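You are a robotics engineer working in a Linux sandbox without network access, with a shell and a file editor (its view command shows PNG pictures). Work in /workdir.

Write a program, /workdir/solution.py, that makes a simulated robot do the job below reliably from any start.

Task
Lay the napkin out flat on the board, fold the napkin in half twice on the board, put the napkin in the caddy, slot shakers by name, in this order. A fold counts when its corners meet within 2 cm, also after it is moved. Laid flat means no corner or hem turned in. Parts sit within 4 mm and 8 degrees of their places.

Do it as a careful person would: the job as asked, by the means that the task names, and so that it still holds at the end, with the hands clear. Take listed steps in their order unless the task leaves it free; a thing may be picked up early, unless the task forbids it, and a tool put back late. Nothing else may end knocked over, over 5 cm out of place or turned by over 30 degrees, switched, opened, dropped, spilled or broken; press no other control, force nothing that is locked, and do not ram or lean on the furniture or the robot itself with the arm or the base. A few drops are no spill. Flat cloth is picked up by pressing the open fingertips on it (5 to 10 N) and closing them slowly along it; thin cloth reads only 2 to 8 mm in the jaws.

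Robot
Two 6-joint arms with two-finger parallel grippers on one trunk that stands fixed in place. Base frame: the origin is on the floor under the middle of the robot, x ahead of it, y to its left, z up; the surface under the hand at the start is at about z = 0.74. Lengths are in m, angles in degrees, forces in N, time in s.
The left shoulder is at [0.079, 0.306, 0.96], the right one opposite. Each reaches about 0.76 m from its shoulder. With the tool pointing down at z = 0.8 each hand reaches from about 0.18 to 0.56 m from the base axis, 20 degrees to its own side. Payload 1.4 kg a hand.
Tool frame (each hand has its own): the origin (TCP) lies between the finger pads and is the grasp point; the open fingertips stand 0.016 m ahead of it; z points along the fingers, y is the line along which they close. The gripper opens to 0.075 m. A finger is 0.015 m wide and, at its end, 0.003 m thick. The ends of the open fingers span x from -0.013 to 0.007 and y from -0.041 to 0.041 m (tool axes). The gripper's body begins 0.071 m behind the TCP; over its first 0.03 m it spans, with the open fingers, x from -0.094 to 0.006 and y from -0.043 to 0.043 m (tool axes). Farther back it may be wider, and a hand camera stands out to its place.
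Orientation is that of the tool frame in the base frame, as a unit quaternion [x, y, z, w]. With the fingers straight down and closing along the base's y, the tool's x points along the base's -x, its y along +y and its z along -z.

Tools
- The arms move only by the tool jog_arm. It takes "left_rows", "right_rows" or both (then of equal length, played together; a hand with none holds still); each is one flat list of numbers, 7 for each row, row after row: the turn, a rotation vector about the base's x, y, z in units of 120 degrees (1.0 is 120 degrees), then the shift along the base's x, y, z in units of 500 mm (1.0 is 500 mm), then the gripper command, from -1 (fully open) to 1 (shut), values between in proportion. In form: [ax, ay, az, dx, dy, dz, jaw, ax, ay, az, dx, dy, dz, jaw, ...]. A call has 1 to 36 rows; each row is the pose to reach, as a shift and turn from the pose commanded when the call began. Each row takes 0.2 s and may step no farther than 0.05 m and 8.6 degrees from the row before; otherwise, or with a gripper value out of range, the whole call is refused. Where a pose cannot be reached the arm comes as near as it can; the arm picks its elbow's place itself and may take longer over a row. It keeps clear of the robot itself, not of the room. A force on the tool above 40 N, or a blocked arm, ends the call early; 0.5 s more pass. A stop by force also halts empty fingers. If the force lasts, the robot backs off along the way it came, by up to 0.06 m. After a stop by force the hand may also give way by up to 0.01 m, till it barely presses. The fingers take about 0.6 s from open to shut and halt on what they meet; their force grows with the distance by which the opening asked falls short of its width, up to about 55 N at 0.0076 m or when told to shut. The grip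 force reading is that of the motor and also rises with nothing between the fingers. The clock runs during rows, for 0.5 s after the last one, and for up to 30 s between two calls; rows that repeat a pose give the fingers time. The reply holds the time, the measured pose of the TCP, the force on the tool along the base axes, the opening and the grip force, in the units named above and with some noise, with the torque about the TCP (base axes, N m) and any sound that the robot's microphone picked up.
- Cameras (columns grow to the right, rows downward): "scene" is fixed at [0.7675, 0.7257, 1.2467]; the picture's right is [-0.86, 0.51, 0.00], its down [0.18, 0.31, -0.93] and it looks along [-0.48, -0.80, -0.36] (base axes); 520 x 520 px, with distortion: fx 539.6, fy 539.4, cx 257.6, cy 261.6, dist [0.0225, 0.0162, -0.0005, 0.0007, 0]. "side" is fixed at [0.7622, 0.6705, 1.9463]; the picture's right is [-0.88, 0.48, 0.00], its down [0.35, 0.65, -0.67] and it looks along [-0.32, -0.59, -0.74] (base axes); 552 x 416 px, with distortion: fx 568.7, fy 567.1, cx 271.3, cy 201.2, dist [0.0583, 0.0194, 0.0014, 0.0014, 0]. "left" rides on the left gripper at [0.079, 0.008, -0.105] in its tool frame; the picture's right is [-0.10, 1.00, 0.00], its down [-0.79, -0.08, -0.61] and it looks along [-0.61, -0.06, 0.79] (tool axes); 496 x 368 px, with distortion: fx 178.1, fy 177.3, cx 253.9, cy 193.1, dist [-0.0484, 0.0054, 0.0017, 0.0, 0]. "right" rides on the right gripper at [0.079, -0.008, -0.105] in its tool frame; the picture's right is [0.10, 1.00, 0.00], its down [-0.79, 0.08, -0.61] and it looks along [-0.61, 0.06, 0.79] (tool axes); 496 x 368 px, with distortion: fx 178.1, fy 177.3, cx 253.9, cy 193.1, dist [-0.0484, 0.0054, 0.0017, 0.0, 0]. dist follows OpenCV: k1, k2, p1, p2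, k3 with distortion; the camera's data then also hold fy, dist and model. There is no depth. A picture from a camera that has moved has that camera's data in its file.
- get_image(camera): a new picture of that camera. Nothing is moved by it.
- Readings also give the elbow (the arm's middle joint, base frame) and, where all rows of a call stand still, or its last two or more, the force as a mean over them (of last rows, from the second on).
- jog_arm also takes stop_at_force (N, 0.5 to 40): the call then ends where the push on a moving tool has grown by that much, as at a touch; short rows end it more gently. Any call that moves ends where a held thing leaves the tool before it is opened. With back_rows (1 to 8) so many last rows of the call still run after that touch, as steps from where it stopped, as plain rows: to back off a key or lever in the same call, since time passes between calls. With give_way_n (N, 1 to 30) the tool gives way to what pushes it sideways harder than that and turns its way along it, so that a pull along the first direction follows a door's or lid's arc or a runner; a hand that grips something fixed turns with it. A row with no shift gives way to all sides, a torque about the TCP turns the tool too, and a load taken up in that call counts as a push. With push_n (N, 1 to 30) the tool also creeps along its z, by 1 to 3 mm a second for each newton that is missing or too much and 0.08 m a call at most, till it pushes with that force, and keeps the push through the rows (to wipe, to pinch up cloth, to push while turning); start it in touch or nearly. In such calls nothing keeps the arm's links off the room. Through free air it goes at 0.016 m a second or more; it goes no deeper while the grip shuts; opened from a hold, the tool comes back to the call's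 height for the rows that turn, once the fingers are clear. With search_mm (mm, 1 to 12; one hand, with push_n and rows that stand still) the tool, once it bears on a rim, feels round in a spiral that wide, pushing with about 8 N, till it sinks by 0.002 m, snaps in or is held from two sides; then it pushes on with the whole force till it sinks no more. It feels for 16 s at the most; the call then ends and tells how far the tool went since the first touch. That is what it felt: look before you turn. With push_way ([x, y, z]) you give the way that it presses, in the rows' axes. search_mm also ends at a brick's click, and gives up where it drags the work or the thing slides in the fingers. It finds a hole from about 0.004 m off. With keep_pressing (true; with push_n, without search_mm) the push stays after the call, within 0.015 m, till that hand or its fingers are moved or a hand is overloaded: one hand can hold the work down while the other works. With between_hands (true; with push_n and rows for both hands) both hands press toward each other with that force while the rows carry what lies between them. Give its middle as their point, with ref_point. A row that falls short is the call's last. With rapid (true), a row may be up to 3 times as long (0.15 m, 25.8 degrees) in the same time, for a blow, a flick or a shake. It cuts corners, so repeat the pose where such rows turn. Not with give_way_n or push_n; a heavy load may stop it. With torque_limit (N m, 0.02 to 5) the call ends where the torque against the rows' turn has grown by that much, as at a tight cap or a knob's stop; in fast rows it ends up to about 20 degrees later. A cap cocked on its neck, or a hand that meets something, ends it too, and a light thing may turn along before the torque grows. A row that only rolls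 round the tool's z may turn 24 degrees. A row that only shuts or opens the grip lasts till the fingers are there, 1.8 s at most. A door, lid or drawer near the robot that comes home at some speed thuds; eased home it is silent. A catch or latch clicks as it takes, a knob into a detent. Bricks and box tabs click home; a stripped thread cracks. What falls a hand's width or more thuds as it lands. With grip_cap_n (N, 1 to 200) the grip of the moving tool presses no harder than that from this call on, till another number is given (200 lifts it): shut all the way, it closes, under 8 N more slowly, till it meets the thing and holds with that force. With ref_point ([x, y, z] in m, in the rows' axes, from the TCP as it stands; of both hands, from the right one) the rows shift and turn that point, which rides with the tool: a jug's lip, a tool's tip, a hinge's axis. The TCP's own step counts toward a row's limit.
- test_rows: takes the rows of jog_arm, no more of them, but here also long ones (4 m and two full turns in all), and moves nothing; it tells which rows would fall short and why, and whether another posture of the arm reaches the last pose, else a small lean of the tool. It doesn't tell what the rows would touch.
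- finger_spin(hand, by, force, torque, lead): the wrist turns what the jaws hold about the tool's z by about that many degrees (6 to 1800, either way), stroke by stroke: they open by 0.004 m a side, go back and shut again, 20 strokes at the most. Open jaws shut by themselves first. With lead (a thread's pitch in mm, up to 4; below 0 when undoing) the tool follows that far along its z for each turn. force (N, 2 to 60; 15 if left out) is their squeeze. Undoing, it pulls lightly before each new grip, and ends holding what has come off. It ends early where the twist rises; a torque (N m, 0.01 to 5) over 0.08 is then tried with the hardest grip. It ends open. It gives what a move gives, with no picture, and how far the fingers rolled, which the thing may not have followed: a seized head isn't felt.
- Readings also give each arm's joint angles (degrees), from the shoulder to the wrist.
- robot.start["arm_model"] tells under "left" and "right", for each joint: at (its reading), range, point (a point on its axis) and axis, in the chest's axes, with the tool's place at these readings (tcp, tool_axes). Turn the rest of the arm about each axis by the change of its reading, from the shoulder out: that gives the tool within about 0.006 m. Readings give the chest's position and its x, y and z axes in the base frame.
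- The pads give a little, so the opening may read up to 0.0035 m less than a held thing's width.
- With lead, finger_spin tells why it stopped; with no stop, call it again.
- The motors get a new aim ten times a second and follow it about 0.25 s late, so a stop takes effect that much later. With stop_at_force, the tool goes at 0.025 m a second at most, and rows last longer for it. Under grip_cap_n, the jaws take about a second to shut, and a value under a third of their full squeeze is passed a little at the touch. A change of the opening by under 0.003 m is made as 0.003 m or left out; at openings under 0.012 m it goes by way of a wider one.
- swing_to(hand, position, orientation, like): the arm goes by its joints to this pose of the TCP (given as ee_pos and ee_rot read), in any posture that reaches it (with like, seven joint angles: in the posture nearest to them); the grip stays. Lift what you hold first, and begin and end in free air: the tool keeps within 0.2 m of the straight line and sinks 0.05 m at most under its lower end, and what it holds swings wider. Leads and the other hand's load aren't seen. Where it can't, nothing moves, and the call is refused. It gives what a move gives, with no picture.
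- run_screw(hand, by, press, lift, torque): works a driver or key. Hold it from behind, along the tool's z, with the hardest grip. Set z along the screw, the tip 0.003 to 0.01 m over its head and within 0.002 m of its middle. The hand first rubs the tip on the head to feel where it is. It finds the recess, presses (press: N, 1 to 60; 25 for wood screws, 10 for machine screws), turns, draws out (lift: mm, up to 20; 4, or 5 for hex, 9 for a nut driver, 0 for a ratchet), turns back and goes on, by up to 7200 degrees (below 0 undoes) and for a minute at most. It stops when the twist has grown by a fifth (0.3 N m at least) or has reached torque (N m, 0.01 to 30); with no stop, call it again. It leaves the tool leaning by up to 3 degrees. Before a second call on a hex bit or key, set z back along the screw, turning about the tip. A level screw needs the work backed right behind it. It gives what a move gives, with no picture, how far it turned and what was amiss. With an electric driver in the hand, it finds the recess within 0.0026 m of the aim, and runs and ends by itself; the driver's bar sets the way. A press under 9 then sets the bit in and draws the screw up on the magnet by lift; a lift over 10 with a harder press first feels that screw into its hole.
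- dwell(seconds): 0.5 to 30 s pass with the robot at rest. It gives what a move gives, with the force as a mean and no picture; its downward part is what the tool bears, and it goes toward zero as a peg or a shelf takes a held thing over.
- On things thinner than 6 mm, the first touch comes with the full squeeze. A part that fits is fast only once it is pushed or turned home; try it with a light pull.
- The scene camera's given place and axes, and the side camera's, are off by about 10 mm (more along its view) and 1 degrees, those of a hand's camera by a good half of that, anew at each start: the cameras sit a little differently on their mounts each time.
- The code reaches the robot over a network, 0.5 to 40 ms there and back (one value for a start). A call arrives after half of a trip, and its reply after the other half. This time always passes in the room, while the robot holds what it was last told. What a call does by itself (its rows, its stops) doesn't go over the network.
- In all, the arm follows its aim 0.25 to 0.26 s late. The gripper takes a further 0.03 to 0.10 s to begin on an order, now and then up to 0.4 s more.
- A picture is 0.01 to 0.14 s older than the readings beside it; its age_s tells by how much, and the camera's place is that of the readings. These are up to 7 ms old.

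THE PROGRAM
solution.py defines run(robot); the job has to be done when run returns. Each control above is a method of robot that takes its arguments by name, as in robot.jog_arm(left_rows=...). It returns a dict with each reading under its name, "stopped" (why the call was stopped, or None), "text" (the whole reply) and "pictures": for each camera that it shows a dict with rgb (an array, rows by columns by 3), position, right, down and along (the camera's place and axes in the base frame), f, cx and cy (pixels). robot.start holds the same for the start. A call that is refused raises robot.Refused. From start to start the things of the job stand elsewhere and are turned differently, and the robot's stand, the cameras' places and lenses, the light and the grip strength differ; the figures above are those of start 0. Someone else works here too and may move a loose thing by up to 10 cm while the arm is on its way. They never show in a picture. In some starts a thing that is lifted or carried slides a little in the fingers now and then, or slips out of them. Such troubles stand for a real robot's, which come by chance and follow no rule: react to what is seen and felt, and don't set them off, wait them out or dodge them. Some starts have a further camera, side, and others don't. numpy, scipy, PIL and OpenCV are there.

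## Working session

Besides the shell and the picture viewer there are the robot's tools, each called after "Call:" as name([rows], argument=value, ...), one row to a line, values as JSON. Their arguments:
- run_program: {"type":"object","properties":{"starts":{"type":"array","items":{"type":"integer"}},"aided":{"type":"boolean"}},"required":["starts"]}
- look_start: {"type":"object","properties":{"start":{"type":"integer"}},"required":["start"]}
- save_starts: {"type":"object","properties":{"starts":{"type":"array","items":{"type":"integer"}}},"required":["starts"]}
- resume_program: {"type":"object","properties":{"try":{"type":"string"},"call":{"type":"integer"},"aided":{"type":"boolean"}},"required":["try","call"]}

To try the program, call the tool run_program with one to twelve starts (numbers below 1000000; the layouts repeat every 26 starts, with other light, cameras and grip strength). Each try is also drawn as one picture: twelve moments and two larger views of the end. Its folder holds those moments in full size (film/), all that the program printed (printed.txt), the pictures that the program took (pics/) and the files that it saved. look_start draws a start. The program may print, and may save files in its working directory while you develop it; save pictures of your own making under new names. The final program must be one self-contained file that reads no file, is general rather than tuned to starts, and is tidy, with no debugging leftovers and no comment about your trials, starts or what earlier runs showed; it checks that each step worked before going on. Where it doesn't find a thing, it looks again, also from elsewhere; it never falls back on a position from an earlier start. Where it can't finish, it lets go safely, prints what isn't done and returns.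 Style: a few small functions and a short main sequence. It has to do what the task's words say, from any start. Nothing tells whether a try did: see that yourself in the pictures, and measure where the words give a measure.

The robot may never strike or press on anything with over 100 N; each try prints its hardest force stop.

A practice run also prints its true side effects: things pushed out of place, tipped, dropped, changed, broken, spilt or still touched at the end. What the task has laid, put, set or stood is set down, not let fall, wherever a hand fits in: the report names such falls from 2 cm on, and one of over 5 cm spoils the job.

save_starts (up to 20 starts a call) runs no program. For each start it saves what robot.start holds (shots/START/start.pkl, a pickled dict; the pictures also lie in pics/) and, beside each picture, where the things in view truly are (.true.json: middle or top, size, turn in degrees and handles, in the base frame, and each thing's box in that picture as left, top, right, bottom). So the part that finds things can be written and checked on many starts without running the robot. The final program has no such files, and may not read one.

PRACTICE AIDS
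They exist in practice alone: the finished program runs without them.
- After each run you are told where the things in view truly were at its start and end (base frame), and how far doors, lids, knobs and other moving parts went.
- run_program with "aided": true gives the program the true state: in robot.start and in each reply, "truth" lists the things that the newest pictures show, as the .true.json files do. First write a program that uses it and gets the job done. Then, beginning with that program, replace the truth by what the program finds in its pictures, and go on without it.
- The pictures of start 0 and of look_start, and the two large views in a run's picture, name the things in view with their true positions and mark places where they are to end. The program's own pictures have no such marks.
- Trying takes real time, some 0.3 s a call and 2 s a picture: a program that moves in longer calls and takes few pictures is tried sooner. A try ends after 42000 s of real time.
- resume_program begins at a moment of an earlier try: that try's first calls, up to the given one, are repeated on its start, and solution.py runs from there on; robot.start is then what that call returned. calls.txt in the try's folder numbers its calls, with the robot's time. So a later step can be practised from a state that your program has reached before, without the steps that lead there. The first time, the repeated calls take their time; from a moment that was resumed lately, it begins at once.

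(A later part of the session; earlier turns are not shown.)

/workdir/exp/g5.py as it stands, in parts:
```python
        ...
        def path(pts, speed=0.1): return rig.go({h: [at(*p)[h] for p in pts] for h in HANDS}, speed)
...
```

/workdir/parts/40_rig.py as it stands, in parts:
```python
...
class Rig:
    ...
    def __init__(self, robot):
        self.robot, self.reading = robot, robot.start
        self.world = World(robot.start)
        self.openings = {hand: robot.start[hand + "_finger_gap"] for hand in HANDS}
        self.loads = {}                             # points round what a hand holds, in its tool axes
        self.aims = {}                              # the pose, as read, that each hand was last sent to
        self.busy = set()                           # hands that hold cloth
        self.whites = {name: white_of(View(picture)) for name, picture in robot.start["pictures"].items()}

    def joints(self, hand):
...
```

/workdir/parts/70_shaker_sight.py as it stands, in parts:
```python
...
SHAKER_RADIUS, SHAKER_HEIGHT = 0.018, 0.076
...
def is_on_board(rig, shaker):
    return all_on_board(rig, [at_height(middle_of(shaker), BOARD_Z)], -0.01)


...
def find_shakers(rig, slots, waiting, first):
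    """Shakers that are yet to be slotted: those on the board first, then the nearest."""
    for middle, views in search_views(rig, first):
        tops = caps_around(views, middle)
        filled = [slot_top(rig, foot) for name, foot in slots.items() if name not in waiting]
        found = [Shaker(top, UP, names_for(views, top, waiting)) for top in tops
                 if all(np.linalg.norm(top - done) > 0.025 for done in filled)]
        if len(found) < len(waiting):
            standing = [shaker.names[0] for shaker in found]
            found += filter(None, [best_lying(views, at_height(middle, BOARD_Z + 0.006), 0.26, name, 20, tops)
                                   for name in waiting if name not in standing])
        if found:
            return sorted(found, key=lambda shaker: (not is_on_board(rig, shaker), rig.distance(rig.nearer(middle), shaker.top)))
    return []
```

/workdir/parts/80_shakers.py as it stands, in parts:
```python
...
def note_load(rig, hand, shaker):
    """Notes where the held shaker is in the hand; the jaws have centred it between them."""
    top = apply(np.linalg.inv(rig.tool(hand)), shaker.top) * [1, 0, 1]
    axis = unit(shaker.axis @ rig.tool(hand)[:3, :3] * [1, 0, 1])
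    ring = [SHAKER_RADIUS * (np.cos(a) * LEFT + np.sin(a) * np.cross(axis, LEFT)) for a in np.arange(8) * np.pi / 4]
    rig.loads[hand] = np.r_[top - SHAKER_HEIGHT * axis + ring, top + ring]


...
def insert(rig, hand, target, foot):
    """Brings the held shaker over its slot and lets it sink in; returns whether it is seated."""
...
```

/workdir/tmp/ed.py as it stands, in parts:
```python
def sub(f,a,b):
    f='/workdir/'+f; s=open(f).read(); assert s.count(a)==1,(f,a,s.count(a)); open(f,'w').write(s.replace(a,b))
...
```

```bash
cd /workdir && cat parts/60_cloth.py parts/62_folds.py
```

```text
# ---------------------------------------------------------------- handling the napkin

SOFT_CORNERS = np.array([0, 0.025, 0, 0.02])       # the weave lets two opposite corners tuck under more easily


def pressing(newtons):
    return {"push_n": newtons, "push_way": [0, 0, -1]}


class Pinch:
    """Two places for the open fingertips; `share` is how much of the way between them the first finger goes."""

    def __init__(self, first, second, facing, share=0.5):
        self.first, self.tilt = first, 0
        self.middle, self.across = (first + second) / 2, unit((second - first) * [1, 1, 0])
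        self.bite, self.slope = np.linalg.norm(second - first), np.arcsin(unit(second - first)[2])
        self.heading = facing + wrap(heading_of(self.across) + 90 - facing, 180)
        self.drift = (share - 0.5) * self.across

    def pose(self, rig, hand):
        """The most upright pose for this pinch that the arm reaches."""
        slide = 0.00025 * direction(self.heading)           # how far pressed fingers slide for each degree of tilt
        poses = [leaned(tool_pose(self.middle - more * slide, self.heading, self.tilt + more), self.slope * np.cross(self.across, UP))
                 for more in range(0, 48 - self.tilt, 3)]
        return next((T for T in poses if rig.reaches(hand, T) and rig.reaches(hand, shifted(T, 0.04 * UP))),
                    rig.eased(hand, poses[0]))

    def rows(self, openings):
        """Rows in which the jaws go through these openings while the fingers keep to their shares."""
        return [(np.r_[self.drift * (openings[0] - opening), 0, 0, 0], opening) for opening in openings[1:]]


def hem_pinch(hem, outward, depth, facing, slope=0.004):
    """One finger holds the cloth down; the other, on the bare board, pushes all layers of the hem up to it."""
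    return Pinch(hem - depth * outward + slope * UP, hem + 0.012 * outward, facing, share=0)


def pleat(corner, inward, facing, inset, bite):
    """Both fingers, on the bare board beside a corner, push its two hems together."""
    middle, across = corner + inset * inward, np.cross(inward, UP)
    return Pinch(middle - bite / 2 * across, middle + bite / 2 * across, facing)


def level(rig, hands, rows=10):
    """Presses the open fingertips down and rocks each hand toward its finger that bears nothing yet."""
    rig.grip({hand: rig.openings[hand] for hand in hands}, rows=rows, **pressing(9))
    axes = {hand: rig.read_pose(hand)[:3, 0] for hand in hands}
    gains, before = np.ones(len(axes)), 0
    for _ in range(7):
        torques = np.array([axis @ rig.reading[hand + "_torque"] for hand, axis in axes.items()])
        rocked(rig, axes)
        if np.abs(torques).max() < 0.05:
            break
        gains, before = np.where(torques * before < 0, 0.6, 1) * gains, torques
        rocks = gains * np.clip(0.11 * torques, -0.022, 0.022)
        rig.jog({hand: [(np.r_[0, 0, 0, rock * axes[hand]], rig.openings[hand])] * 2 for hand, rock in zip(axes, rocks)}, **pressing(9))


def pick_up(rig, pinches, height=0.024):
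    """Presses the fingertips on the cloth and closes them; returns whether every hand holds some."""
    board = board_top(rig)
    poses = {hand: pinch.pose(rig, hand) for hand, pinch in pinches.items()}
    rig.openings.update({hand: pinch.bite for hand, pinch in pinches.items()})
    if rig.travel({hand: shifted(T, 0.05 * UP) for hand, T in poses.items()}):
        return False
    views = [rig.look(hand) for hand in pinches]
    above = {hand: shifted(board_top(rig) @ np.linalg.inv(board) @ T, 0.013 * UP) for hand, T in poses.items()}
    if rig.go(above, 0.1):
        return False
    rig.settle(above)
    level(rig, pinches)
    steps = np.r_[np.linspace(1, 0, int(max(pinch.bite for pinch in pinches.values()) / 0.0042) + 1), 0, 0, 0]
    if rig.jog({hand: pinch.rows(pinch.bite * steps) for hand, pinch in pinches.items()}, **pressing(7)):
        rig.grip(dict.fromkeys(pinches, 0.0), rows=3)
    rig.jog({hand: [(np.r_[0.01 * k * UP, 0, 0, 0], 0.0) for k in (1, 2)] for hand in pinches})
    rig.rise(pinches, BOARD_Z + height, 0.05)
    rig.busy |= set(pinches)
    return holds_cloth(rig, pinches)


def holds_cloth(rig, hands):
    return all(0.0006 < rig.gap(hand) < 0.01 for hand in hands)


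def let_go(rig, pinches, height=CLEAR_Z):
    """Brings what the hands still hold down to the board, opens the jaws the way they closed and lifts them away."""
    high = [hand for hand in pinches if holds_cloth(rig, [hand]) and rig.tip(hand)[2] > BOARD_Z + 0.045]
    if high:
        rig.go({hand: shifted(rig.tool(hand), onto_board(rig, rig.tip(hand), 0.03) + 0.012 * UP - rig.tip(hand)) for hand in high}, 0.1)
    shut = {hand: pinch for hand, pinch in pinches.items() if rig.openings[hand] == 0}
    if shut:
        rig.jog({hand: pinch.rows(np.r_[0, np.linspace(0.013, pinch.bite, 5), pinch.bite]) for hand, pinch in shut.items()})
    rig.rise(pinches, height, 0.1)
    rig.busy -= set(pinches)


def onto_board(rig, point, margin):
    """The nearest point of the board's top that keeps this margin to its edges."""
    board, play = board_top(rig), BOARD_SIZE[:2] / 2 - margin
    return apply(board, [*np.clip(apply(np.linalg.inv(board), at_height(point, BOARD_Z))[:2], -play, play), 0])


def all_on_board(rig, points, margin):
    return all(np.linalg.norm(onto_board(rig, point, margin) - point) < 1e-4 for point in points)


def place_on_board(rig, size, wished):
    """The frame of the place nearest to `wished` where a cloth of this size lies well on the board."""
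    return pose(onto_board(rig, wished, np.divide(size, 2) + 0.016), board_top(rig)[:3, :3])


def stroke(rig, start, end):
    """Presses the shut fingertips on the cloth and slides it over the board."""
    hand = min(HANDS, key=lambda hand: max(rig.distance(hand, start), rig.distance(hand, end)))
    far = max(start, end, key=lambda point: rig.distance(hand, point))
    heading = 0 if rig.distance(hand, far) < 0.58 else rig.bearing(hand, far) - 90 * side_of(hand)
    above = {hand: shifted(rig.eased(hand, tool_pose(far + 0.015 * UP, heading)), start - far)}
    rig.openings[hand] = 0.0
    if not rig.travel(above):
        rig.settle(above, 0.002)
        rig.grip({hand: 0.0}, rows=8, **pressing(5))
        for share in (1, 0.7):
            if rig.go({hand: shifted(rig.tool(hand), share * (end - rig.tip(hand)) * [1, 1, 0])}, 0.06, **pressing(3)):
                break
    rig.rise([hand], BOARD_Z + 0.03, 0.08)


def draw_corners_out(rig, napkin):
    """Draws each corner that needs it to its place on the board, the farthest first; returns the napkin as it then lies."""
    waiting = np.ones(4)
    for _ in range(4):
        place = place_on_board(rig, NAPKIN_SIDE + 0.01, (0.42, 0))
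        local = apply(np.linalg.inv(place), napkin.corners) * CORNER_SIGNS
        missing = waiting * np.linalg.norm(np.maximum(NAPKIN_SIDE / 2 - local[:, :2], 0), axis=1)
        k = missing.argmax()
        if missing[k] < 0.009:
            break
        start = onto_board(rig, napkin.corners[k] + 0.016 * napkin.inward(k), 0.008)
        stroke(rig, start, apply(place, CORNER_SIGNS[k] * (NAPKIN_SIDE / 2 - 0.01)))
        napkin, waiting[k] = see_napkin(rig), 0
    return napkin


def unroll_corner(rig, napkin, k):
    """Slides the cloth inward from beside a corner, so that what is tucked under there rolls out."""
    hems = [unit(napkin.corners[(k + step) % 4] - napkin.corners[k]) for step in (1, -1)]
    way = unit((napkin.shortfalls()[[k, k - 1]] + 0.015) @ hems)
    start = napkin.corners[k] + 0.035 * (hems[0] + hems[1]) + 0.02 * way
    stroke(rig, start, start + 0.09 * way)


def lay_flat(rig):
    """Spreads the napkin by its corners till it lies flat; returns it as it lies."""
    napkin, unrolled = see_napkin(rig), np.zeros(4)
    for attempt in range(10):
        napkin = draw_corners_out(rig, napkin)
        if napkin.is_flat() and all_on_board(rig, napkin.corners, 0.006):
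            return napkin
        if napkin.area > 0.8 or attempt > 1:
            k = np.argmax(napkin.flaws() + SOFT_CORNERS - 0.012 * unrolled)
            unroll_corner(rig, napkin, k)
            napkin, unrolled[k] = see_napkin(rig), unrolled[k] + 1
    raise Unfinished("the napkin does not lie flat")


# ---------------------------------------------------------------- folding

HEM_X = 0.255                                      # a hem nearer to the robot than this is hard to pinch
# The way of the held hem, ahead and up from where it is to end: the cloth hangs free, then its lower half is laid down.
HANGING = np.array([-0.09, 0, 0.335])
LANDING = np.array([[-0.065, 0, 0.3], [0.005, 0, 0.255], [0.07, 0, 0.195], [0.145, 0, 0.125]])
TURNED_BACK = np.array([0.1, 0, 0.1])
LOWERING = np.array([[[0.07, 0, 0.082], [0.038, 0, 0.058]], [[0.015, 0, 0.03], [0, 0, 0.012]]])
FLIP_HEIGHT = 0.115
FLIP_REACH = 0.66                                  # how far from its base a leaning hand can still hold a corner


def push_away(rig, napkin):
    """Slides the flat napkin till both hands have room at its near hem; returns it as it lies."""
    for _ in range(3):
        short = HEM_X - napkin.corners[1:3, 0].min()
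        if short < 0.01:
            break
        start = onto_board(rig, napkin.side_middle(3) - 0.07 * AHEAD, short + 0.03)
        stroke(rig, start, start + (short + 0.01) * AHEAD)
        napkin = see_napkin(rig)
    return napkin


def hem_frame(left, right):
    """The frame at the middle of a near hem, from its corners."""
    return pose((left + right) / 2, yawed(heading_of(left - right) - 90))


def grips_at(rig, frame, tips):
    """The hands as they are turned now, in the axes of this frame, with their fingertips at these points of it."""
    turns = {hand: frame[:3, :3].T @ rig.tool(hand)[:3, :3] for hand in tips}
    return {hand: pose(tips[hand] - R @ TIP, R) for hand, R in turns.items()}


def paths_through(stations):
    """The hands' paths through stations, each a frame and the two hands' poses in it."""
    return {hand: [frame @ grips[hand] for frame, grips in stations] for hand in HANDS}


def move_hem(rig, stations, speed, taut=None):
    if rig.go(paths_through(stations), speed, taut) or not holds_cloth(rig, HANDS):
        raise Unfinished("the napkin was lost while it was being folded")


def lower_half(rig, hands):
    """That part of the held napkin which lies on the board."""
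    below = napkin_on_board(rig, [rig.look(hand) for hand in hands])
    if below is None:
        raise Unfinished("the lower half of the napkin is not to be seen")
    return below


def lower_hem(rig):
    below = lower_half(rig, HANDS)
    return hem_frame(below.farthest(direction(135)), below.farthest(direction(-135)))


def drape(rig, grips):
    """Lets the held napkin hang and lays its lower half well on the board; returns the frame of that half's hem."""
    middle = board_top(rig)[:3, 3]
    wished = at_height([max(middle[0] - 0.129, 0.345), middle[1]], BOARD_Z)
    place, way_up = wished.copy(), []
    for _ in range(3):
        move_hem(rig, [(pose(place + step), grips) for step in (*way_up, HANGING, *LANDING, TURNED_BACK)], 0.1, LEFT)
        hem = lower_hem(rig)
        astray = hem[1, 3] - wished[1]
        log("astray", round(astray * 1000))
        if abs(astray) < 0.028:
            break
        place[1], way_up = place[1] - astray, [np.array([0.08, 0, 0.17]), np.array([0.01, 0, 0.26])]
    return hem


def eased_grips(rig, grips):
    """The grips moved toward each other till the hem between them is just slack."""
    wished = np.linalg.norm(apply(grips["left"], TIP) - apply(grips["right"], TIP))
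    closer = max(wished - np.linalg.norm(rig.tip("left") - rig.tip("right")), 0) + 0.003
    log("slack1", round(closer * 1000))
    return {hand: shifted(T, -side_of(hand) * closer / 2 * LEFT) for hand, T in grips.items()}


def first_fold(rig, napkin, depth):
    """Lifts the flat napkin by its near corners and lays it down doubled; returns whether it was picked up."""
    left, right = napkin.corners[1:3]
    hem = hem_frame(left, right)
    # The weave gives differently at the two corners: the left is pushed in along its diagonal, the right pleated.
    pinches = {"left": hem_pinch(left, hem[:3, :3] @ direction(135), depth, 45, 0),
               "right": pleat(right, hem[:3, :3] @ direction(45), 45, 0.012, 0.045)}
    try:
        if not pick_up(rig, pinches):
            return False
        grips = grips_at(rig, hem, {"left": [0.66 * depth, 0.161 - 0.7 * depth, 0], "right": [0.0045, -0.148, 0]})
        move_hem(rig, [(hem @ pose([0.04, 0, 0.17]), grips)], 0.1)
        hem = drape(rig, grips)
        grips = eased_grips(rig, grips)
        move_hem(rig, [(hem @ pose(step), grips) for step in LOWERING[0]], 0.06, LEFT)
        hem = lower_hem(rig)
        move_hem(rig, [(hem @ pose(step), grips) for step in LOWERING[1]], 0.06)
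        rig.settle({hand: hem @ pose(LOWERING[1, 1]) @ T for hand, T in grips.items()}, 0.002, tries=1); probe("placed")
    finally:
        let_go(rig, pinches)
    return True


def fold_once(rig):
    """Lays the napkin flat and folds it in half, open toward the robot; returns it as it lies."""
    for depth in (0.027, 0.033, 0.027, 0.036, 0.03, 0.036):
        if first_fold(rig, push_away(rig, lay_flat(rig)), depth):
            TAG[0] = "strip"; strip = see_napkin(rig); result(rig, "strip")
            if strip.measures(NAPKIN_SIDE / 2, NAPKIN_SIDE):
                return strip
    raise Unfinished("the napkin is not folded in half")


class Flip:
    """Turning one end of the doubled napkin over onto the other like a page; `side` is 1 to the left, -1 to the right."""

    def __init__(self, rig, strip):
        self.rig, self.pinches = rig, {}
        self.side = PAR.get("side") or (-1 if rig.distance("right", strip.corners[1]) < 0.69 else 1); log("side", self.side)
        self.near, self.far = HANDS[::self.side]
        self.corners = strip.corners[[1, 0] if self.side < 0 else [2, 3]]
        self.yaw = hem_frame(strip.corners[:2].mean(0), strip.corners[2:].mean(0))[:3, :3]

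    def step(self, ahead, along, up):
        return np.array([ahead, self.side * along, up])

    def near_grip(self, turned, lean, toward=25):
        """The near hand about its fingertips; it turns so that the held corner ends up pointing outward."""
        upright = tool_pose(np.zeros(3), self.side * (90 * turned - 45))
        return leaned(upright, np.radians(lean) * np.cross(direction(-self.side * toward), UP))

    def move(self, steps, far_tip, speed, taut=None):
        """Takes the held end through steps of (frame, share of the near hand's turn, of the far one's)."""
        for lean in (32, 39, 46):
            stations = [(frame, {self.near: self.near_grip(near_turned, lean),
                                 self.far: tool_pose(far_tip, self.side * (45 - 75 * far_turned))})
                        for frame, near_turned, far_turned in steps]
            if self.rig.have_room(paths_through(stations), taut):
                break
            log("no room at", lean)
        move_hem(self.rig, stations, speed, taut)

    def take_open_corner(self):
        outward = self.yaw @ unit(self.step(-1, -1, 0))
        self.pinches[self.near] = hem_pinch(self.corners[0], outward, PAR["d"], -45 * self.side, 0.002)
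        return pick_up(self.rig, self.pinches, 0.012)

    def take_closed_corner(self):
        """Leans the near hand out of the way and takes the other corner; returns whether it is held."""
        rig, hand, outward = self.rig, self.far, self.yaw @ unit(self.step(1, -1, 0))
        rig.go({self.near: pose(at_height(rig.tip(self.near), BOARD_Z + 0.012), self.yaw) @ self.near_grip(0, 32)}, 0.1)
        for depth in (0.027, 0.031, 0.035):
            rig.travel({hand: shifted(hem_pinch(self.corners[1], outward, depth, 45 * self.side).pose(rig, hand), 0.07 * UP)})
            seen = napkin_on_board(rig, [rig.look(hand)])
            if seen and np.linalg.norm(seen.farthest(outward) - self.corners[1]) < 0.045:
                self.corners[1] = seen.farthest(outward)
            pinch = {hand: hem_pinch(self.corners[1], outward, depth, 45 * self.side, 0.002)}
            if pick_up(rig, pinch, 0.012):
                self.pinches.update(pinch)
                return True
            let_go(rig, pinch)
        return False

    def pull(self, start):
        """How far the cloth has to be drawn back for the far hand to reach the end of the flip."""
        def fits(pull):
            fold = apply(start, pull + self.step(-0.055, 0.07, 0))
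            return not pull.any() or fold[0] > 0.255 and all_on_board(self.rig, [fold], 0.005)

        def overreach(pull):
            end = apply(start, pull + self.step(PAR["span"], 0.215, 0))
            return max(self.rig.distance(self.far, end) - FLIP_REACH, 0) + 0.1 * np.linalg.norm(pull)

        pulls = (self.step(-x, -y, 0) for x in np.arange(0, 0.061, 0.01) for y in np.arange(0, 0.121, 0.01))
        return min(filter(fits, pulls), key=overreach)

    def lift(self):
        """Lifts the held end, with the hem between the hands taut, till it has just tipped toward the other end."""
        start = pose(at_height(self.rig.tip(self.near), BOARD_Z), self.yaw)
        lead, pull = self.side * apply(np.linalg.inv(start), self.rig.tip(self.far))[1], self.pull(start); log("span", mm(apply(np.linalg.inv(start), self.rig.tip(self.far))), "pull", mm(pull))
        steps = [(0.035 * UP, 0, 0), (0.075 * UP, 0.45, 0), (pull + FLIP_HEIGHT * UP, 1, 0), (pull + self.step(0, 0.06, FLIP_HEIGHT), 1, 0.3)]
        self.move([(start @ pose(step), *turned) for step, *turned in steps],
                  self.step(PAR["span"], np.clip(lead - PAR["lag"], -0.03, 0), 0.005), 0.1)

    def lower_end(self):
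        """The frame at the open corner of the end that lies on the board."""
        below = lower_half(self.rig, [self.near])
        corner, closed = (below.farthest(self.yaw @ self.step(x, 1, 0)) for x in (-1, 1))
        hem = below.outline[np.abs(np.linalg.norm(below.outline - corner, axis=1) - 0.06) < 0.04]
        hem = hem[np.abs((hem - corner) @ unit(closed - corner)) < 0.02]
        yaws = [heading_of(closed - corner)] + ([heading_of(fit_line(hem)) + 90] if len(hem) > 30 else []); log("end yaws", np.round(wrap(np.array(yaws), 180)))
        return pose(corner, yawed(np.clip(np.mean(wrap(np.array(yaws), 180)), -20, 20)))

    def lay_over(self):
        """Carries the held end over to the other one; returns the frame in which the near hand is to end."""
        def above(short, height):
            return end @ pose(self.step(PAR["aim"][0], PAR["aim"][1] - short, height))

        end, far_tip = self.lower_end(), PAR["span"] * AHEAD
        self.move([(above(0.1, FLIP_HEIGHT), 1, 0.7), (above(0.07, 0.097), 1, 1), (above(0.04, 0.065), 1, 1)], far_tip, 0.1, end[:3, 0]); probe("mid")
        corner = lower_half(self.rig, [self.near]).farthest(end[:3, :3] @ self.step(-1, 1, 0)); log("lower", mm(end[:3, 3] - board_top(self.rig)[:3, 3]), mm(corner - end[:3, 3]))
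        if np.linalg.norm(corner - end[:3, 3]) < 0.03:
            end[:3, 3] = corner
        self.move([(above(0.015, 0.04), 1, 1), (above(0, 0.022), 1, 1)], far_tip, 0.07, end[:3, 0]); probe("low")
        return above(0, 0.018)

    def release(self, end):
        """The far hand brushes its corner out and leaves; the near one opens leaning and draws back along its fingers."""
        rig, near, far = self.rig, self.near, self.far
        rig.grip({far: 0.03}, rows=4)
        height = BOARD_Z + 0.015 * (1 + abs(rig.tool(far)[2, 1]))
        if PAR["brush"]: rig.go({far: shifted(rig.tool(far), self.step(0.01, PAR["brush"], height - rig.tip(far)[2]))}, 0.08)
        rig.go({far: [shifted(rig.tool(far), self.step(*step)) for step in ((0, 0, 0.045), (0.02, -0.13, 0.11))]}); probe("freeE"); relook(rig, near)
        down = rig.eased(near, end @ self.near_grip(1, PAR["lean"], 45))
        rig.go({near: down}, 0.05)
        rig.settle({near: down}, tries=2); probe("downA"); snap2("downA", near)
        rig.grip({near: 0.03}, rows=4); probe("opened")
        rig.go({near: shifted(down, -0.05 * down[:3, 2])}, 0.08)


def second_fold(rig, strip):
    """Folds the doubled napkin over; returns whether it was picked up."""
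    flip = Flip(rig, strip)
    if not all_on_board(rig, flip.corners, 0.015):
        step = max((onto_board(rig, corner, 0.032) - corner for corner in flip.corners), key=np.linalg.norm)
        start = strip.middle + unit(step) * [0.045, 0.09, 0]
        stroke(rig, start, start + step); log("slid", mm(step))
        return False
    try:
        if not flip.take_open_corner() or not flip.take_closed_corner():
            return False
        probe("heldE")
        flip.lift(); probe("top2"); snap2("top2", flip.near)
        flip.release(flip.lay_over())
    finally:
        let_go(rig, flip.pinches)
    return True


def fold_again(rig, strip):
    """Folds the doubled napkin in half once more; returns it as it lies."""
    for _ in range(5):
        folded = second_fold(rig, strip)
        TAG[0] = "square" if folded else "again"; strip = see_napkin(rig); result(rig, TAG[0])
        if strip.measures(NAPKIN_SIDE / 2, NAPKIN_SIDE / 2):
            return strip
        if folded:
            break
    raise Unfinished("the napkin is not folded twice")


# ---------------------------------------------------------------- putting the napkin away

def in_compartment(rig, points, margin):
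    local = apply(np.linalg.inv(compartment(rig)), points)
    return (np.abs(local[..., :2]) < COMPARTMENT_SIZE / 2 - margin).all()


def draw_into_caddy(rig, napkin):
    """Takes the folded napkin by its near right corner and draws it low over the rim into the caddy."""
    inside, outward = compartment(rig), direction(napkin.yaw - 135)
    corner = napkin.farthest(outward)
    hand = min(HANDS, key=lambda hand: max(rig.distance(hand, corner), rig.distance(hand, inside[:3, 3])))
    pinches = {hand: hem_pinch(corner, outward, 0.042, -45, 0.002)}
    try:
        if pick_up(rig, pinches, 0.022):
            probe("heldC")
            heading = pinches[hand].heading
            rig.go({hand: [tool_pose(at_height(rig.tip(hand), 0.795), heading),
                           tool_pose(apply(inside, [0.03, 0.15, 0.06]), -20), tool_pose(apply(inside, [0.025, 0.04, 0.06]), -20),
                           tool_pose(apply(inside, [-0.025, -0.03, 0.04]), -40),
                           tool_pose(apply(inside, [-0.048, -0.055, 0.015]), heading)]}, 0.08); probe("carried")
    finally:
        let_go(rig, pinches)


def put_in_caddy(rig, napkin):
    for _ in range(4):
        if in_compartment(rig, napkin.middle, 0.03):
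            start = at_height(napkin.middle, BOARD_Z)
            stroke(rig, start, at_height(compartment(rig)[:3, 3], BOARD_Z))
        else:
            draw_into_caddy(rig, napkin)
        napkin = see_napkin_at_caddy(rig); result(rig, "caddy")
        if in_compartment(rig, napkin.outline, -0.003):
            return
    raise Unfinished("the napkin is not in the caddy")
```

```bash
cd /workdir && python3 - <<'EOF'
import sys; sys.path.insert(0,'tmp')
from ed import *
sub('parts/40_rig.py','''        self.busy = set()                           # hands that hold cloth
''','''        self.busy = set()                           # hands that hold cloth
        self.handled = None                         # the name of the shaker that was gripped last
''')
sub('parts/80_shakers.py','''    rig.loads[hand] = np.r_[top - SHAKER_HEIGHT * axis + ring, top + ring]
''','''    rig.loads[hand], rig.handled = np.r_[top - SHAKER_HEIGHT * axis + ring, top + ring], shaker.names[0]
''')
sub('parts/70_shaker_sight.py','''        if len(found) < len(waiting):
''','''        if rig.handled in waiting:                  # the board's colour shines on a label, so it is not read there
            found = [shaker._replace(names=[rig.handled]) if is_on_board(rig, shaker) else shaker for shaker in found]
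        if len(found) < len(waiting):
''')
EOF
./build.sh exp/base.py exp/wrap.py exp/r3.py exp/s1.py && python3 -m pyflakes solution.py 2>/dev/null | head; cat exp/base.py exp/wrap.py dev/debug.py
```

```text
2042 solution.py
X, Y = np.eye(3)[:2]
START = int(os.getcwd().split("start")[-1].split("_")[0]) if "start" in os.getcwd() else 0
def state(rig, tag, cams=()):
    for c in cams or ("scene",):
        im = SPY[0].get_image(camera=c)["pictures"][c]["rgb"]
        if cams: cv2.imwrite("s%03d_%s_%s.png" % (SPY[0].n, tag, c), im[..., ::-1])
    C = truth("napkin", "own_corners"); B = truth("board", "top")
    d = lambda i, j: int(round(1000 * np.linalg.norm(C[i] - C[j])))
    log("@" + tag, ((C - B) * 1000).round().astype(int).tolist(), "sides", [d(0, 1), d(1, 2), d(2, 3), d(3, 0)], "diag", [d(0, 2), d(1, 3)],
        "open", truth("napkin", "lies_open"), "top", int(1000 * (truth("napkin", "top_z") - BOARD_Z)))
    return C
def resumed(robot, run, k):
    import glob
    return restore(robot, sorted(glob.glob("/workdir/runs/%s_start%d/cp*.pkl" % (run, START)))[k], START)[0]
def variant():
    L = open("/workdir/tmp/queue.txt").read().split("\n"); open("/workdir/tmp/queue.txt", "w").write("\n".join(L[1:]))
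    log("variant", L[0]); return eval("dict(" + L[0] + ")")
def spread(C):
    return int(1000 * max(np.linalg.norm(a - b) for a in C for b in C))

def truth_now(rig):
    SPY[0].get_image(camera="scene"); return truth("napkin", "own_corners")
def pairs(rig, tag):
    """corners relative to the board, in the order far-left, near-left, near-right, far-right of the flat napkin"""
    C = truth_now(rig)[[1, 2, 3, 0]]; D = ((C - board_top(rig)[:3, 3]) * 1000).round().astype(int)
    log("#" + tag, D.tolist(), "L", (D[0] - D[1]).tolist(), "R", (D[3] - D[2]).tolist(), "spread", spread(C)); return C
AID = [True]
def note(rig, tag, views, napkin=None, point=None):
    C = None
    line = ""
    if SPY[0].truth:
        C = truth("napkin", "own_corners"); B = board_top(rig)[:3, 3]
        err = [int(1000 * np.linalg.norm((C - p)[:, :2], axis=1).min()) for p in napkin.corners] if napkin else None
        line = "z%s open %.2f err %s" % (((C - B)[:, 2] * 1000).round().astype(int), truth("napkin", "lies_open"), np.array(err))
    if napkin: log("@" + tag[:6], line, "A%.2f" % napkin.area, (napkin.sides() * 1000).astype(int), "b%s" % np.array([int(1000 * napkin.bluntness(k)) for k in range(4)]))
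    pickle.dump(dict(views=[dict(v.__dict__, rgb=v.rgb.astype(np.float16), free=v.free.astype(np.uint8)) for v in views], state=rig.world.state, C=C, open=truth("napkin", "lies_open") if C is not None else 0), open("k%03d_%s.pkl" % (SPY[0].n, tag), "wb"))
    z = BOARD_Z if point is None else point[2]
    g = Grid(board_top(rig)[:3, 3] if point is None else point, (0.44, 0.44) if point is None else (0.3, 0.3), 0.001); P = [g.picture(v, z + 0.002) for v in views]
    w = [s * (1e-6 + np.exp(-np.linalg.norm(g.xy - v.place[:2] - [0.05, 0], axis=-1) / 0.01 + 20)) for (c, s), v in zip(P, views)]
    im = np.clip(sum(c * k[..., None] for (c, s), k in zip(P, w)) / (sum(w)[..., None] + 1e-12), 0, 255).astype(np.uint8)[..., ::-1].copy()
    for c in [] if C is None else C: cv2.circle(im, tuple(int(k) for k in g.cell(c)[::-1]), 4, (0, 255, 0), 1)
    for c in napkin.corners if napkin else []: cv2.circle(im, tuple(int(k) for k in g.cell(c)[::-1]), 2, (255, 255, 0), -1)
    cv2.imwrite("s%03d_%s.png" % (SPY[0].n, tag), im[::-1, ::-1]); checkpoint(rig)
TAG = ["start"]
_nob = napkin_on_board
def napkin_on_board(rig, views):
    n = _nob(rig, views); RIG[:] = [rig]; note(rig, TAG[0], views, n); return n
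_pick_up = pick_up
ROCK = []
def rocked(rig, axes): ROCK.append([round(float(a @ rig.reading[h + "_torque"]) * 100) for h, a in axes.items()] + [round(rig.reading[h + "_contact_force"][2]) for h in axes])
def pick_up(rig, pinches, *a, **k):
    ROCK[:] = []; ok = _pick_up(rig, pinches, *a, **k); log("rock", np.array(ROCK).T.tolist())
    log("pick", ok, [(h[0], "t%d" % round(np.degrees(np.arccos(-p.pose(rig, h)[2, 2]))), ((rig.tip(h) - p.middle - p.drift * p.bite)[:2] * 1000).round().astype(int).tolist(), rig.gap(h)) for h, p in pinches.items()])
    return ok
def tagged(name):
    f = globals()[name]
    def g(*a, **k):
        TAG[0] = name[:11]; return f(*a, **k)
    globals()[name] = g
for name in ("draw_corners_out", "unroll_corner", "first_fold", "push_away", "second_fold"): tagged(name)

PAR = dict(d=0.03, span=0.135, lag=0.012, aim=(0.022, -0.015), brush=0.03, lean=45, grip=30)
def mm(v): return (np.asarray(v) * 1000).round().astype(int).tolist()
def snap2(tag, cam="scene"):
    im = SPY[0].get_image(camera=cam)["pictures"][cam]
    if cam != "scene":
        return cv2.imwrite("s%03d_%s.png" % (SPY[0].n, tag), cv2.resize(im["rgb"][10:330, 94:414], (440, 440))[..., ::-1])
    v = View(im); u = v.project(truth("napkin", "own_corners").mean(0) + 0.02 * UP).astype(int)
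    a = np.pad(im["rgb"], ((120, 120), (120, 120), (0, 0)))[u[1]:u[1] + 240, u[0]:u[0] + 240]
    if a.size: cv2.imwrite("s%03d_%s.png" % (SPY[0].n, tag), cv2.resize(a, (440, 440))[..., ::-1])
def probe(tag):
    rig = RIG[0]; snap2("p" + tag); C = truth("napkin", "own_corners"); B = board_top(rig)[:3, 3]
    log("#" + tag, ((C - B) * 1000).round().astype(int).tolist(), "tips", [((rig.tip(h) - B) * 1000).round().astype(int).tolist() for h in HANDS], [rig.gap(h) for h in HANDS]); return C
def result(rig, tag):
    C = truth_now(rig); D = ((C - board_top(rig)[:3, 3]) * 1000).round().astype(int)
    order = min(([0, 1, 2, 3], [0, 3, 1, 2], [0, 2, 1, 3]), key=lambda o: np.linalg.norm(D[o[0]] - D[o[1]]) + np.linalg.norm(D[o[2]] - D[o[3]]))
    log("=" + tag, D.tolist(), "pairs", [(D[order[k]] - D[order[k + 1]]).tolist() for k in (0, 2)], "spread", spread(C), "open", truth("napkin", "lies_open"), "top", int(1000 * (truth("napkin", "top_z") - BOARD_Z)))

def shaker_truth(rig):
    SPY[0].get_image(camera="scene"); return {t["name"].split()[0]: t for t in SPY[0].truth if t["name"].endswith("shaker")}
def in_caddy(p):
    c = [t for t in SPY[0].truth + SPY[0].start.get("truth", []) if t["name"] == "caddy"][0]; o = np.array(c["top"]) + [0.036, 0, -0.006] if "top" in c else np.array(c["centre"]) - [0, 0, 0.015]
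    return np.array(p) - o
def held_truth():
    S = [t for t in SPY[0].truth if t["name"].endswith("shaker")]
    t = max(S, key=lambda t: t["centre"][2]) if HELD[0] is None else ([t for t in S if t["name"].startswith(HELD[0])] or [None])[0]
    return t and (t["name"][:3], (in_caddy(t["centre"]) * 1000).round().astype(int).tolist(), t["tilt"])
HELD = [None]
def aligned(rig, hand, miss):
    if SPY[0].truth: log("  miss", (miss * 1000).round(1), "true", held_truth(), "gap", rig.gap(hand))
def pressed(rig, hand, h):
    snap2("pressed", hand)
    if SPY[0].truth: log("  pressed %.1f" % (h * 1000), "true", held_truth(), "F", rig.reading[hand + "_contact_force"])
def taken(rig, hand, tilt, name):
    HELD[0] = name; log("taken", hand, tilt, name, hand and rig.gap(hand), hand and hand in rig.loads and (rig.loads[hand][8:].mean(0) * 1000).round(1)); checkpoint(rig)
_look = Rig.look
def look(self, hand, rough=False):
    v = _look(self, hand, rough)
    if any(n > 25 and f < 0.3 * n for f, n in v.edge_counts.values()): log("few edges", {k: (int(a), int(b)) for k, (a, b) in v.edge_counts.items()})
    if TAG[0] == "shakers":
        pickle.dump(dict(view=dict(v.__dict__, rgb=v.rgb.astype(np.float16), free=v.free.astype(np.uint8)), state=self.world.state, hand=hand, truth=SPY[0].truth, load=self.loads.get(hand)), open("v%03d.pkl" % SPY[0].n, "wb"))
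    return v
Rig.look = look
_cbp = cap_by_parallax
def cap_by_parallax(views, near):
    r = _cbp(views, near); log("  cap", None if r is None else ((r - near) * 1000).round(1), None if r is None else round(r[2], 3)); return r
def stage(rig, name, f, *a):
    try: return f(rig, *a)
    except Unfinished as e: log("UNFINISHED", name, e)
def saved_napkin(rig, run, call):
    import glob
    views = []
    for d in pickle.load(open(glob.glob("/workdir/runs/%s_start%d/k%03d_*.pkl" % (run, START, call))[0], "rb"))["views"]:
        v = View.__new__(View); v.__dict__.update(d, rgb=d["rgb"].astype(np.float32), free=d["free"].astype(np.float32)); views.append(v)
    return _nob(rig, views)
def at_call(robot, run, call):
    rig = restore(robot, "/workdir/runs/%s_start%d/cp%03d.pkl" % (run, START, call), START)[0]; log("clock", time.strftime("%H:%M:%S")); return rig
def relook(rig, hand):
    try: napkin_on_board(rig, [rig.look(hand)])
    except Exception as e: log("relook", e)


# ---- development only
import pickle, os, time, sys, traceback
np.set_printoptions(suppress=True, linewidth=200, precision=3)
class Spy:
    def __init__(s, robot):
        s.r, s.start, s.Refused, s.n = robot, robot.start, robot.Refused, 0
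        s.truth = robot.start.get("truth"); s.calls = []; s.t = 0; s.boards = [t for t in s.truth or [] if t["name"] == "board"]
    def __getattr__(s, name):
        def call(**kw):
            if s.t > CAP[0] or time.time() > WALL[0]: raise TimeoutError("cap")
            r = getattr(s.r, name)(**kw); s.n += 1; s.t = r.get("t", s.t)
            if r.get("truth"): s.truth = r["truth"]
            s.boards = s.boards or [t for t in s.truth or [] if t["name"] == "board"]
            if r.get("stopped"): log("STOPPED", r["stopped"])
            for k in r:
                if "out of reach" in k or "short" in k: log(k, r[k])
            s.calls.append((name, kw, {k: v for k, v in r.items() if k != "pictures"}))
            return r
        return call
SPY = [None]; CAP = [1500]; WALL = [time.time() + 1e5]
def log(*a):
    with open("log.txt", "a") as f: print("[%d %.0fs]" % (SPY[0].n, SPY[0].t), *a, file=f)
def truth(name, key="centre"):
    v = np.array([t[key] for t in SPY[0].truth if t["name"] == name and key in t][0])
    if RIG and key in ("centre", "top", "own_corners", "corners"):
        b = [t for t in SPY[0].boards if "yaw" in t][0]
        v = apply(RIG[0].world.frame("board") @ np.linalg.inv(pose([*b.get("top", b.get("centre"))[:2], TABLE_Z], turn(np.radians(b["yaw"] + 90) * UP))), v)
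    return v
RIG = []; LIGHT = [None]
def snap(tag, cams=("scene",)):
    for c in cams:
        if c in ("side",) and c not in SIDE: continue
        im = SPY[0].get_image(camera=c)["pictures"][c]["rgb"]
        cv2.imwrite("s%03d_%s_%s.png" % (SPY[0].n, tag, c), im[..., ::-1])
    t = [t for t in SPY[0].truth or [] if t["name"] == "napkin"]
    if t: log("snap", tag, t[0]["own_corners"], {k: v for k, v in t[0].items() if k not in ("own_corners", "corners", "name")})
SIDE = ["side"]
def keep(tag, obj):
    pickle.dump(obj.__dict__ if isinstance(obj, View) else obj, open("k%03d_%s.pkl" % (SPY[0].n, tag), "wb"))
def checkpoint(rig, **extra):
    pickle.dump(({k: v for k, v in rig.__dict__.items() if k not in ("robot", "world")}, rig.world.state, rig.world.covariance, dict(extra, start=LIGHT[0], boards=SPY[0].boards)), open("cp%03d.pkl" % SPY[0].n, "wb"))
    log("checkpoint")
def restore(robot, path, start):
    class R0: pass
    d, state, covariance, extra = pickle.load(open(path, "rb"))
    r0 = R0(); r0.start = extra.get("start") or pickle.load(open("/workdir/shots/%d/start.pkl" % start, "rb")); LIGHT[0] = dict(r0.start, pictures={})
    rig = Rig(r0); rig.world.state, rig.world.covariance = state, covariance
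    if extra.get("boards"): SPY[0].boards = extra["boards"]
    rig.__dict__.update(d); rig.robot = robot
    RIG[:] = [rig]
    if 'left_ee_pos' in robot.start: rig.reading = robot.start
    return rig, extra
def run(robot):
    SPY[0] = Spy(robot); LIGHT[0] = dict(robot.start, pictures={})
    try: experiment(SPY[0])
    except Exception: log(traceback.format_exc())
    finally: pickle.dump(SPY[0].calls, open("calls.pkl", "wb"))
```

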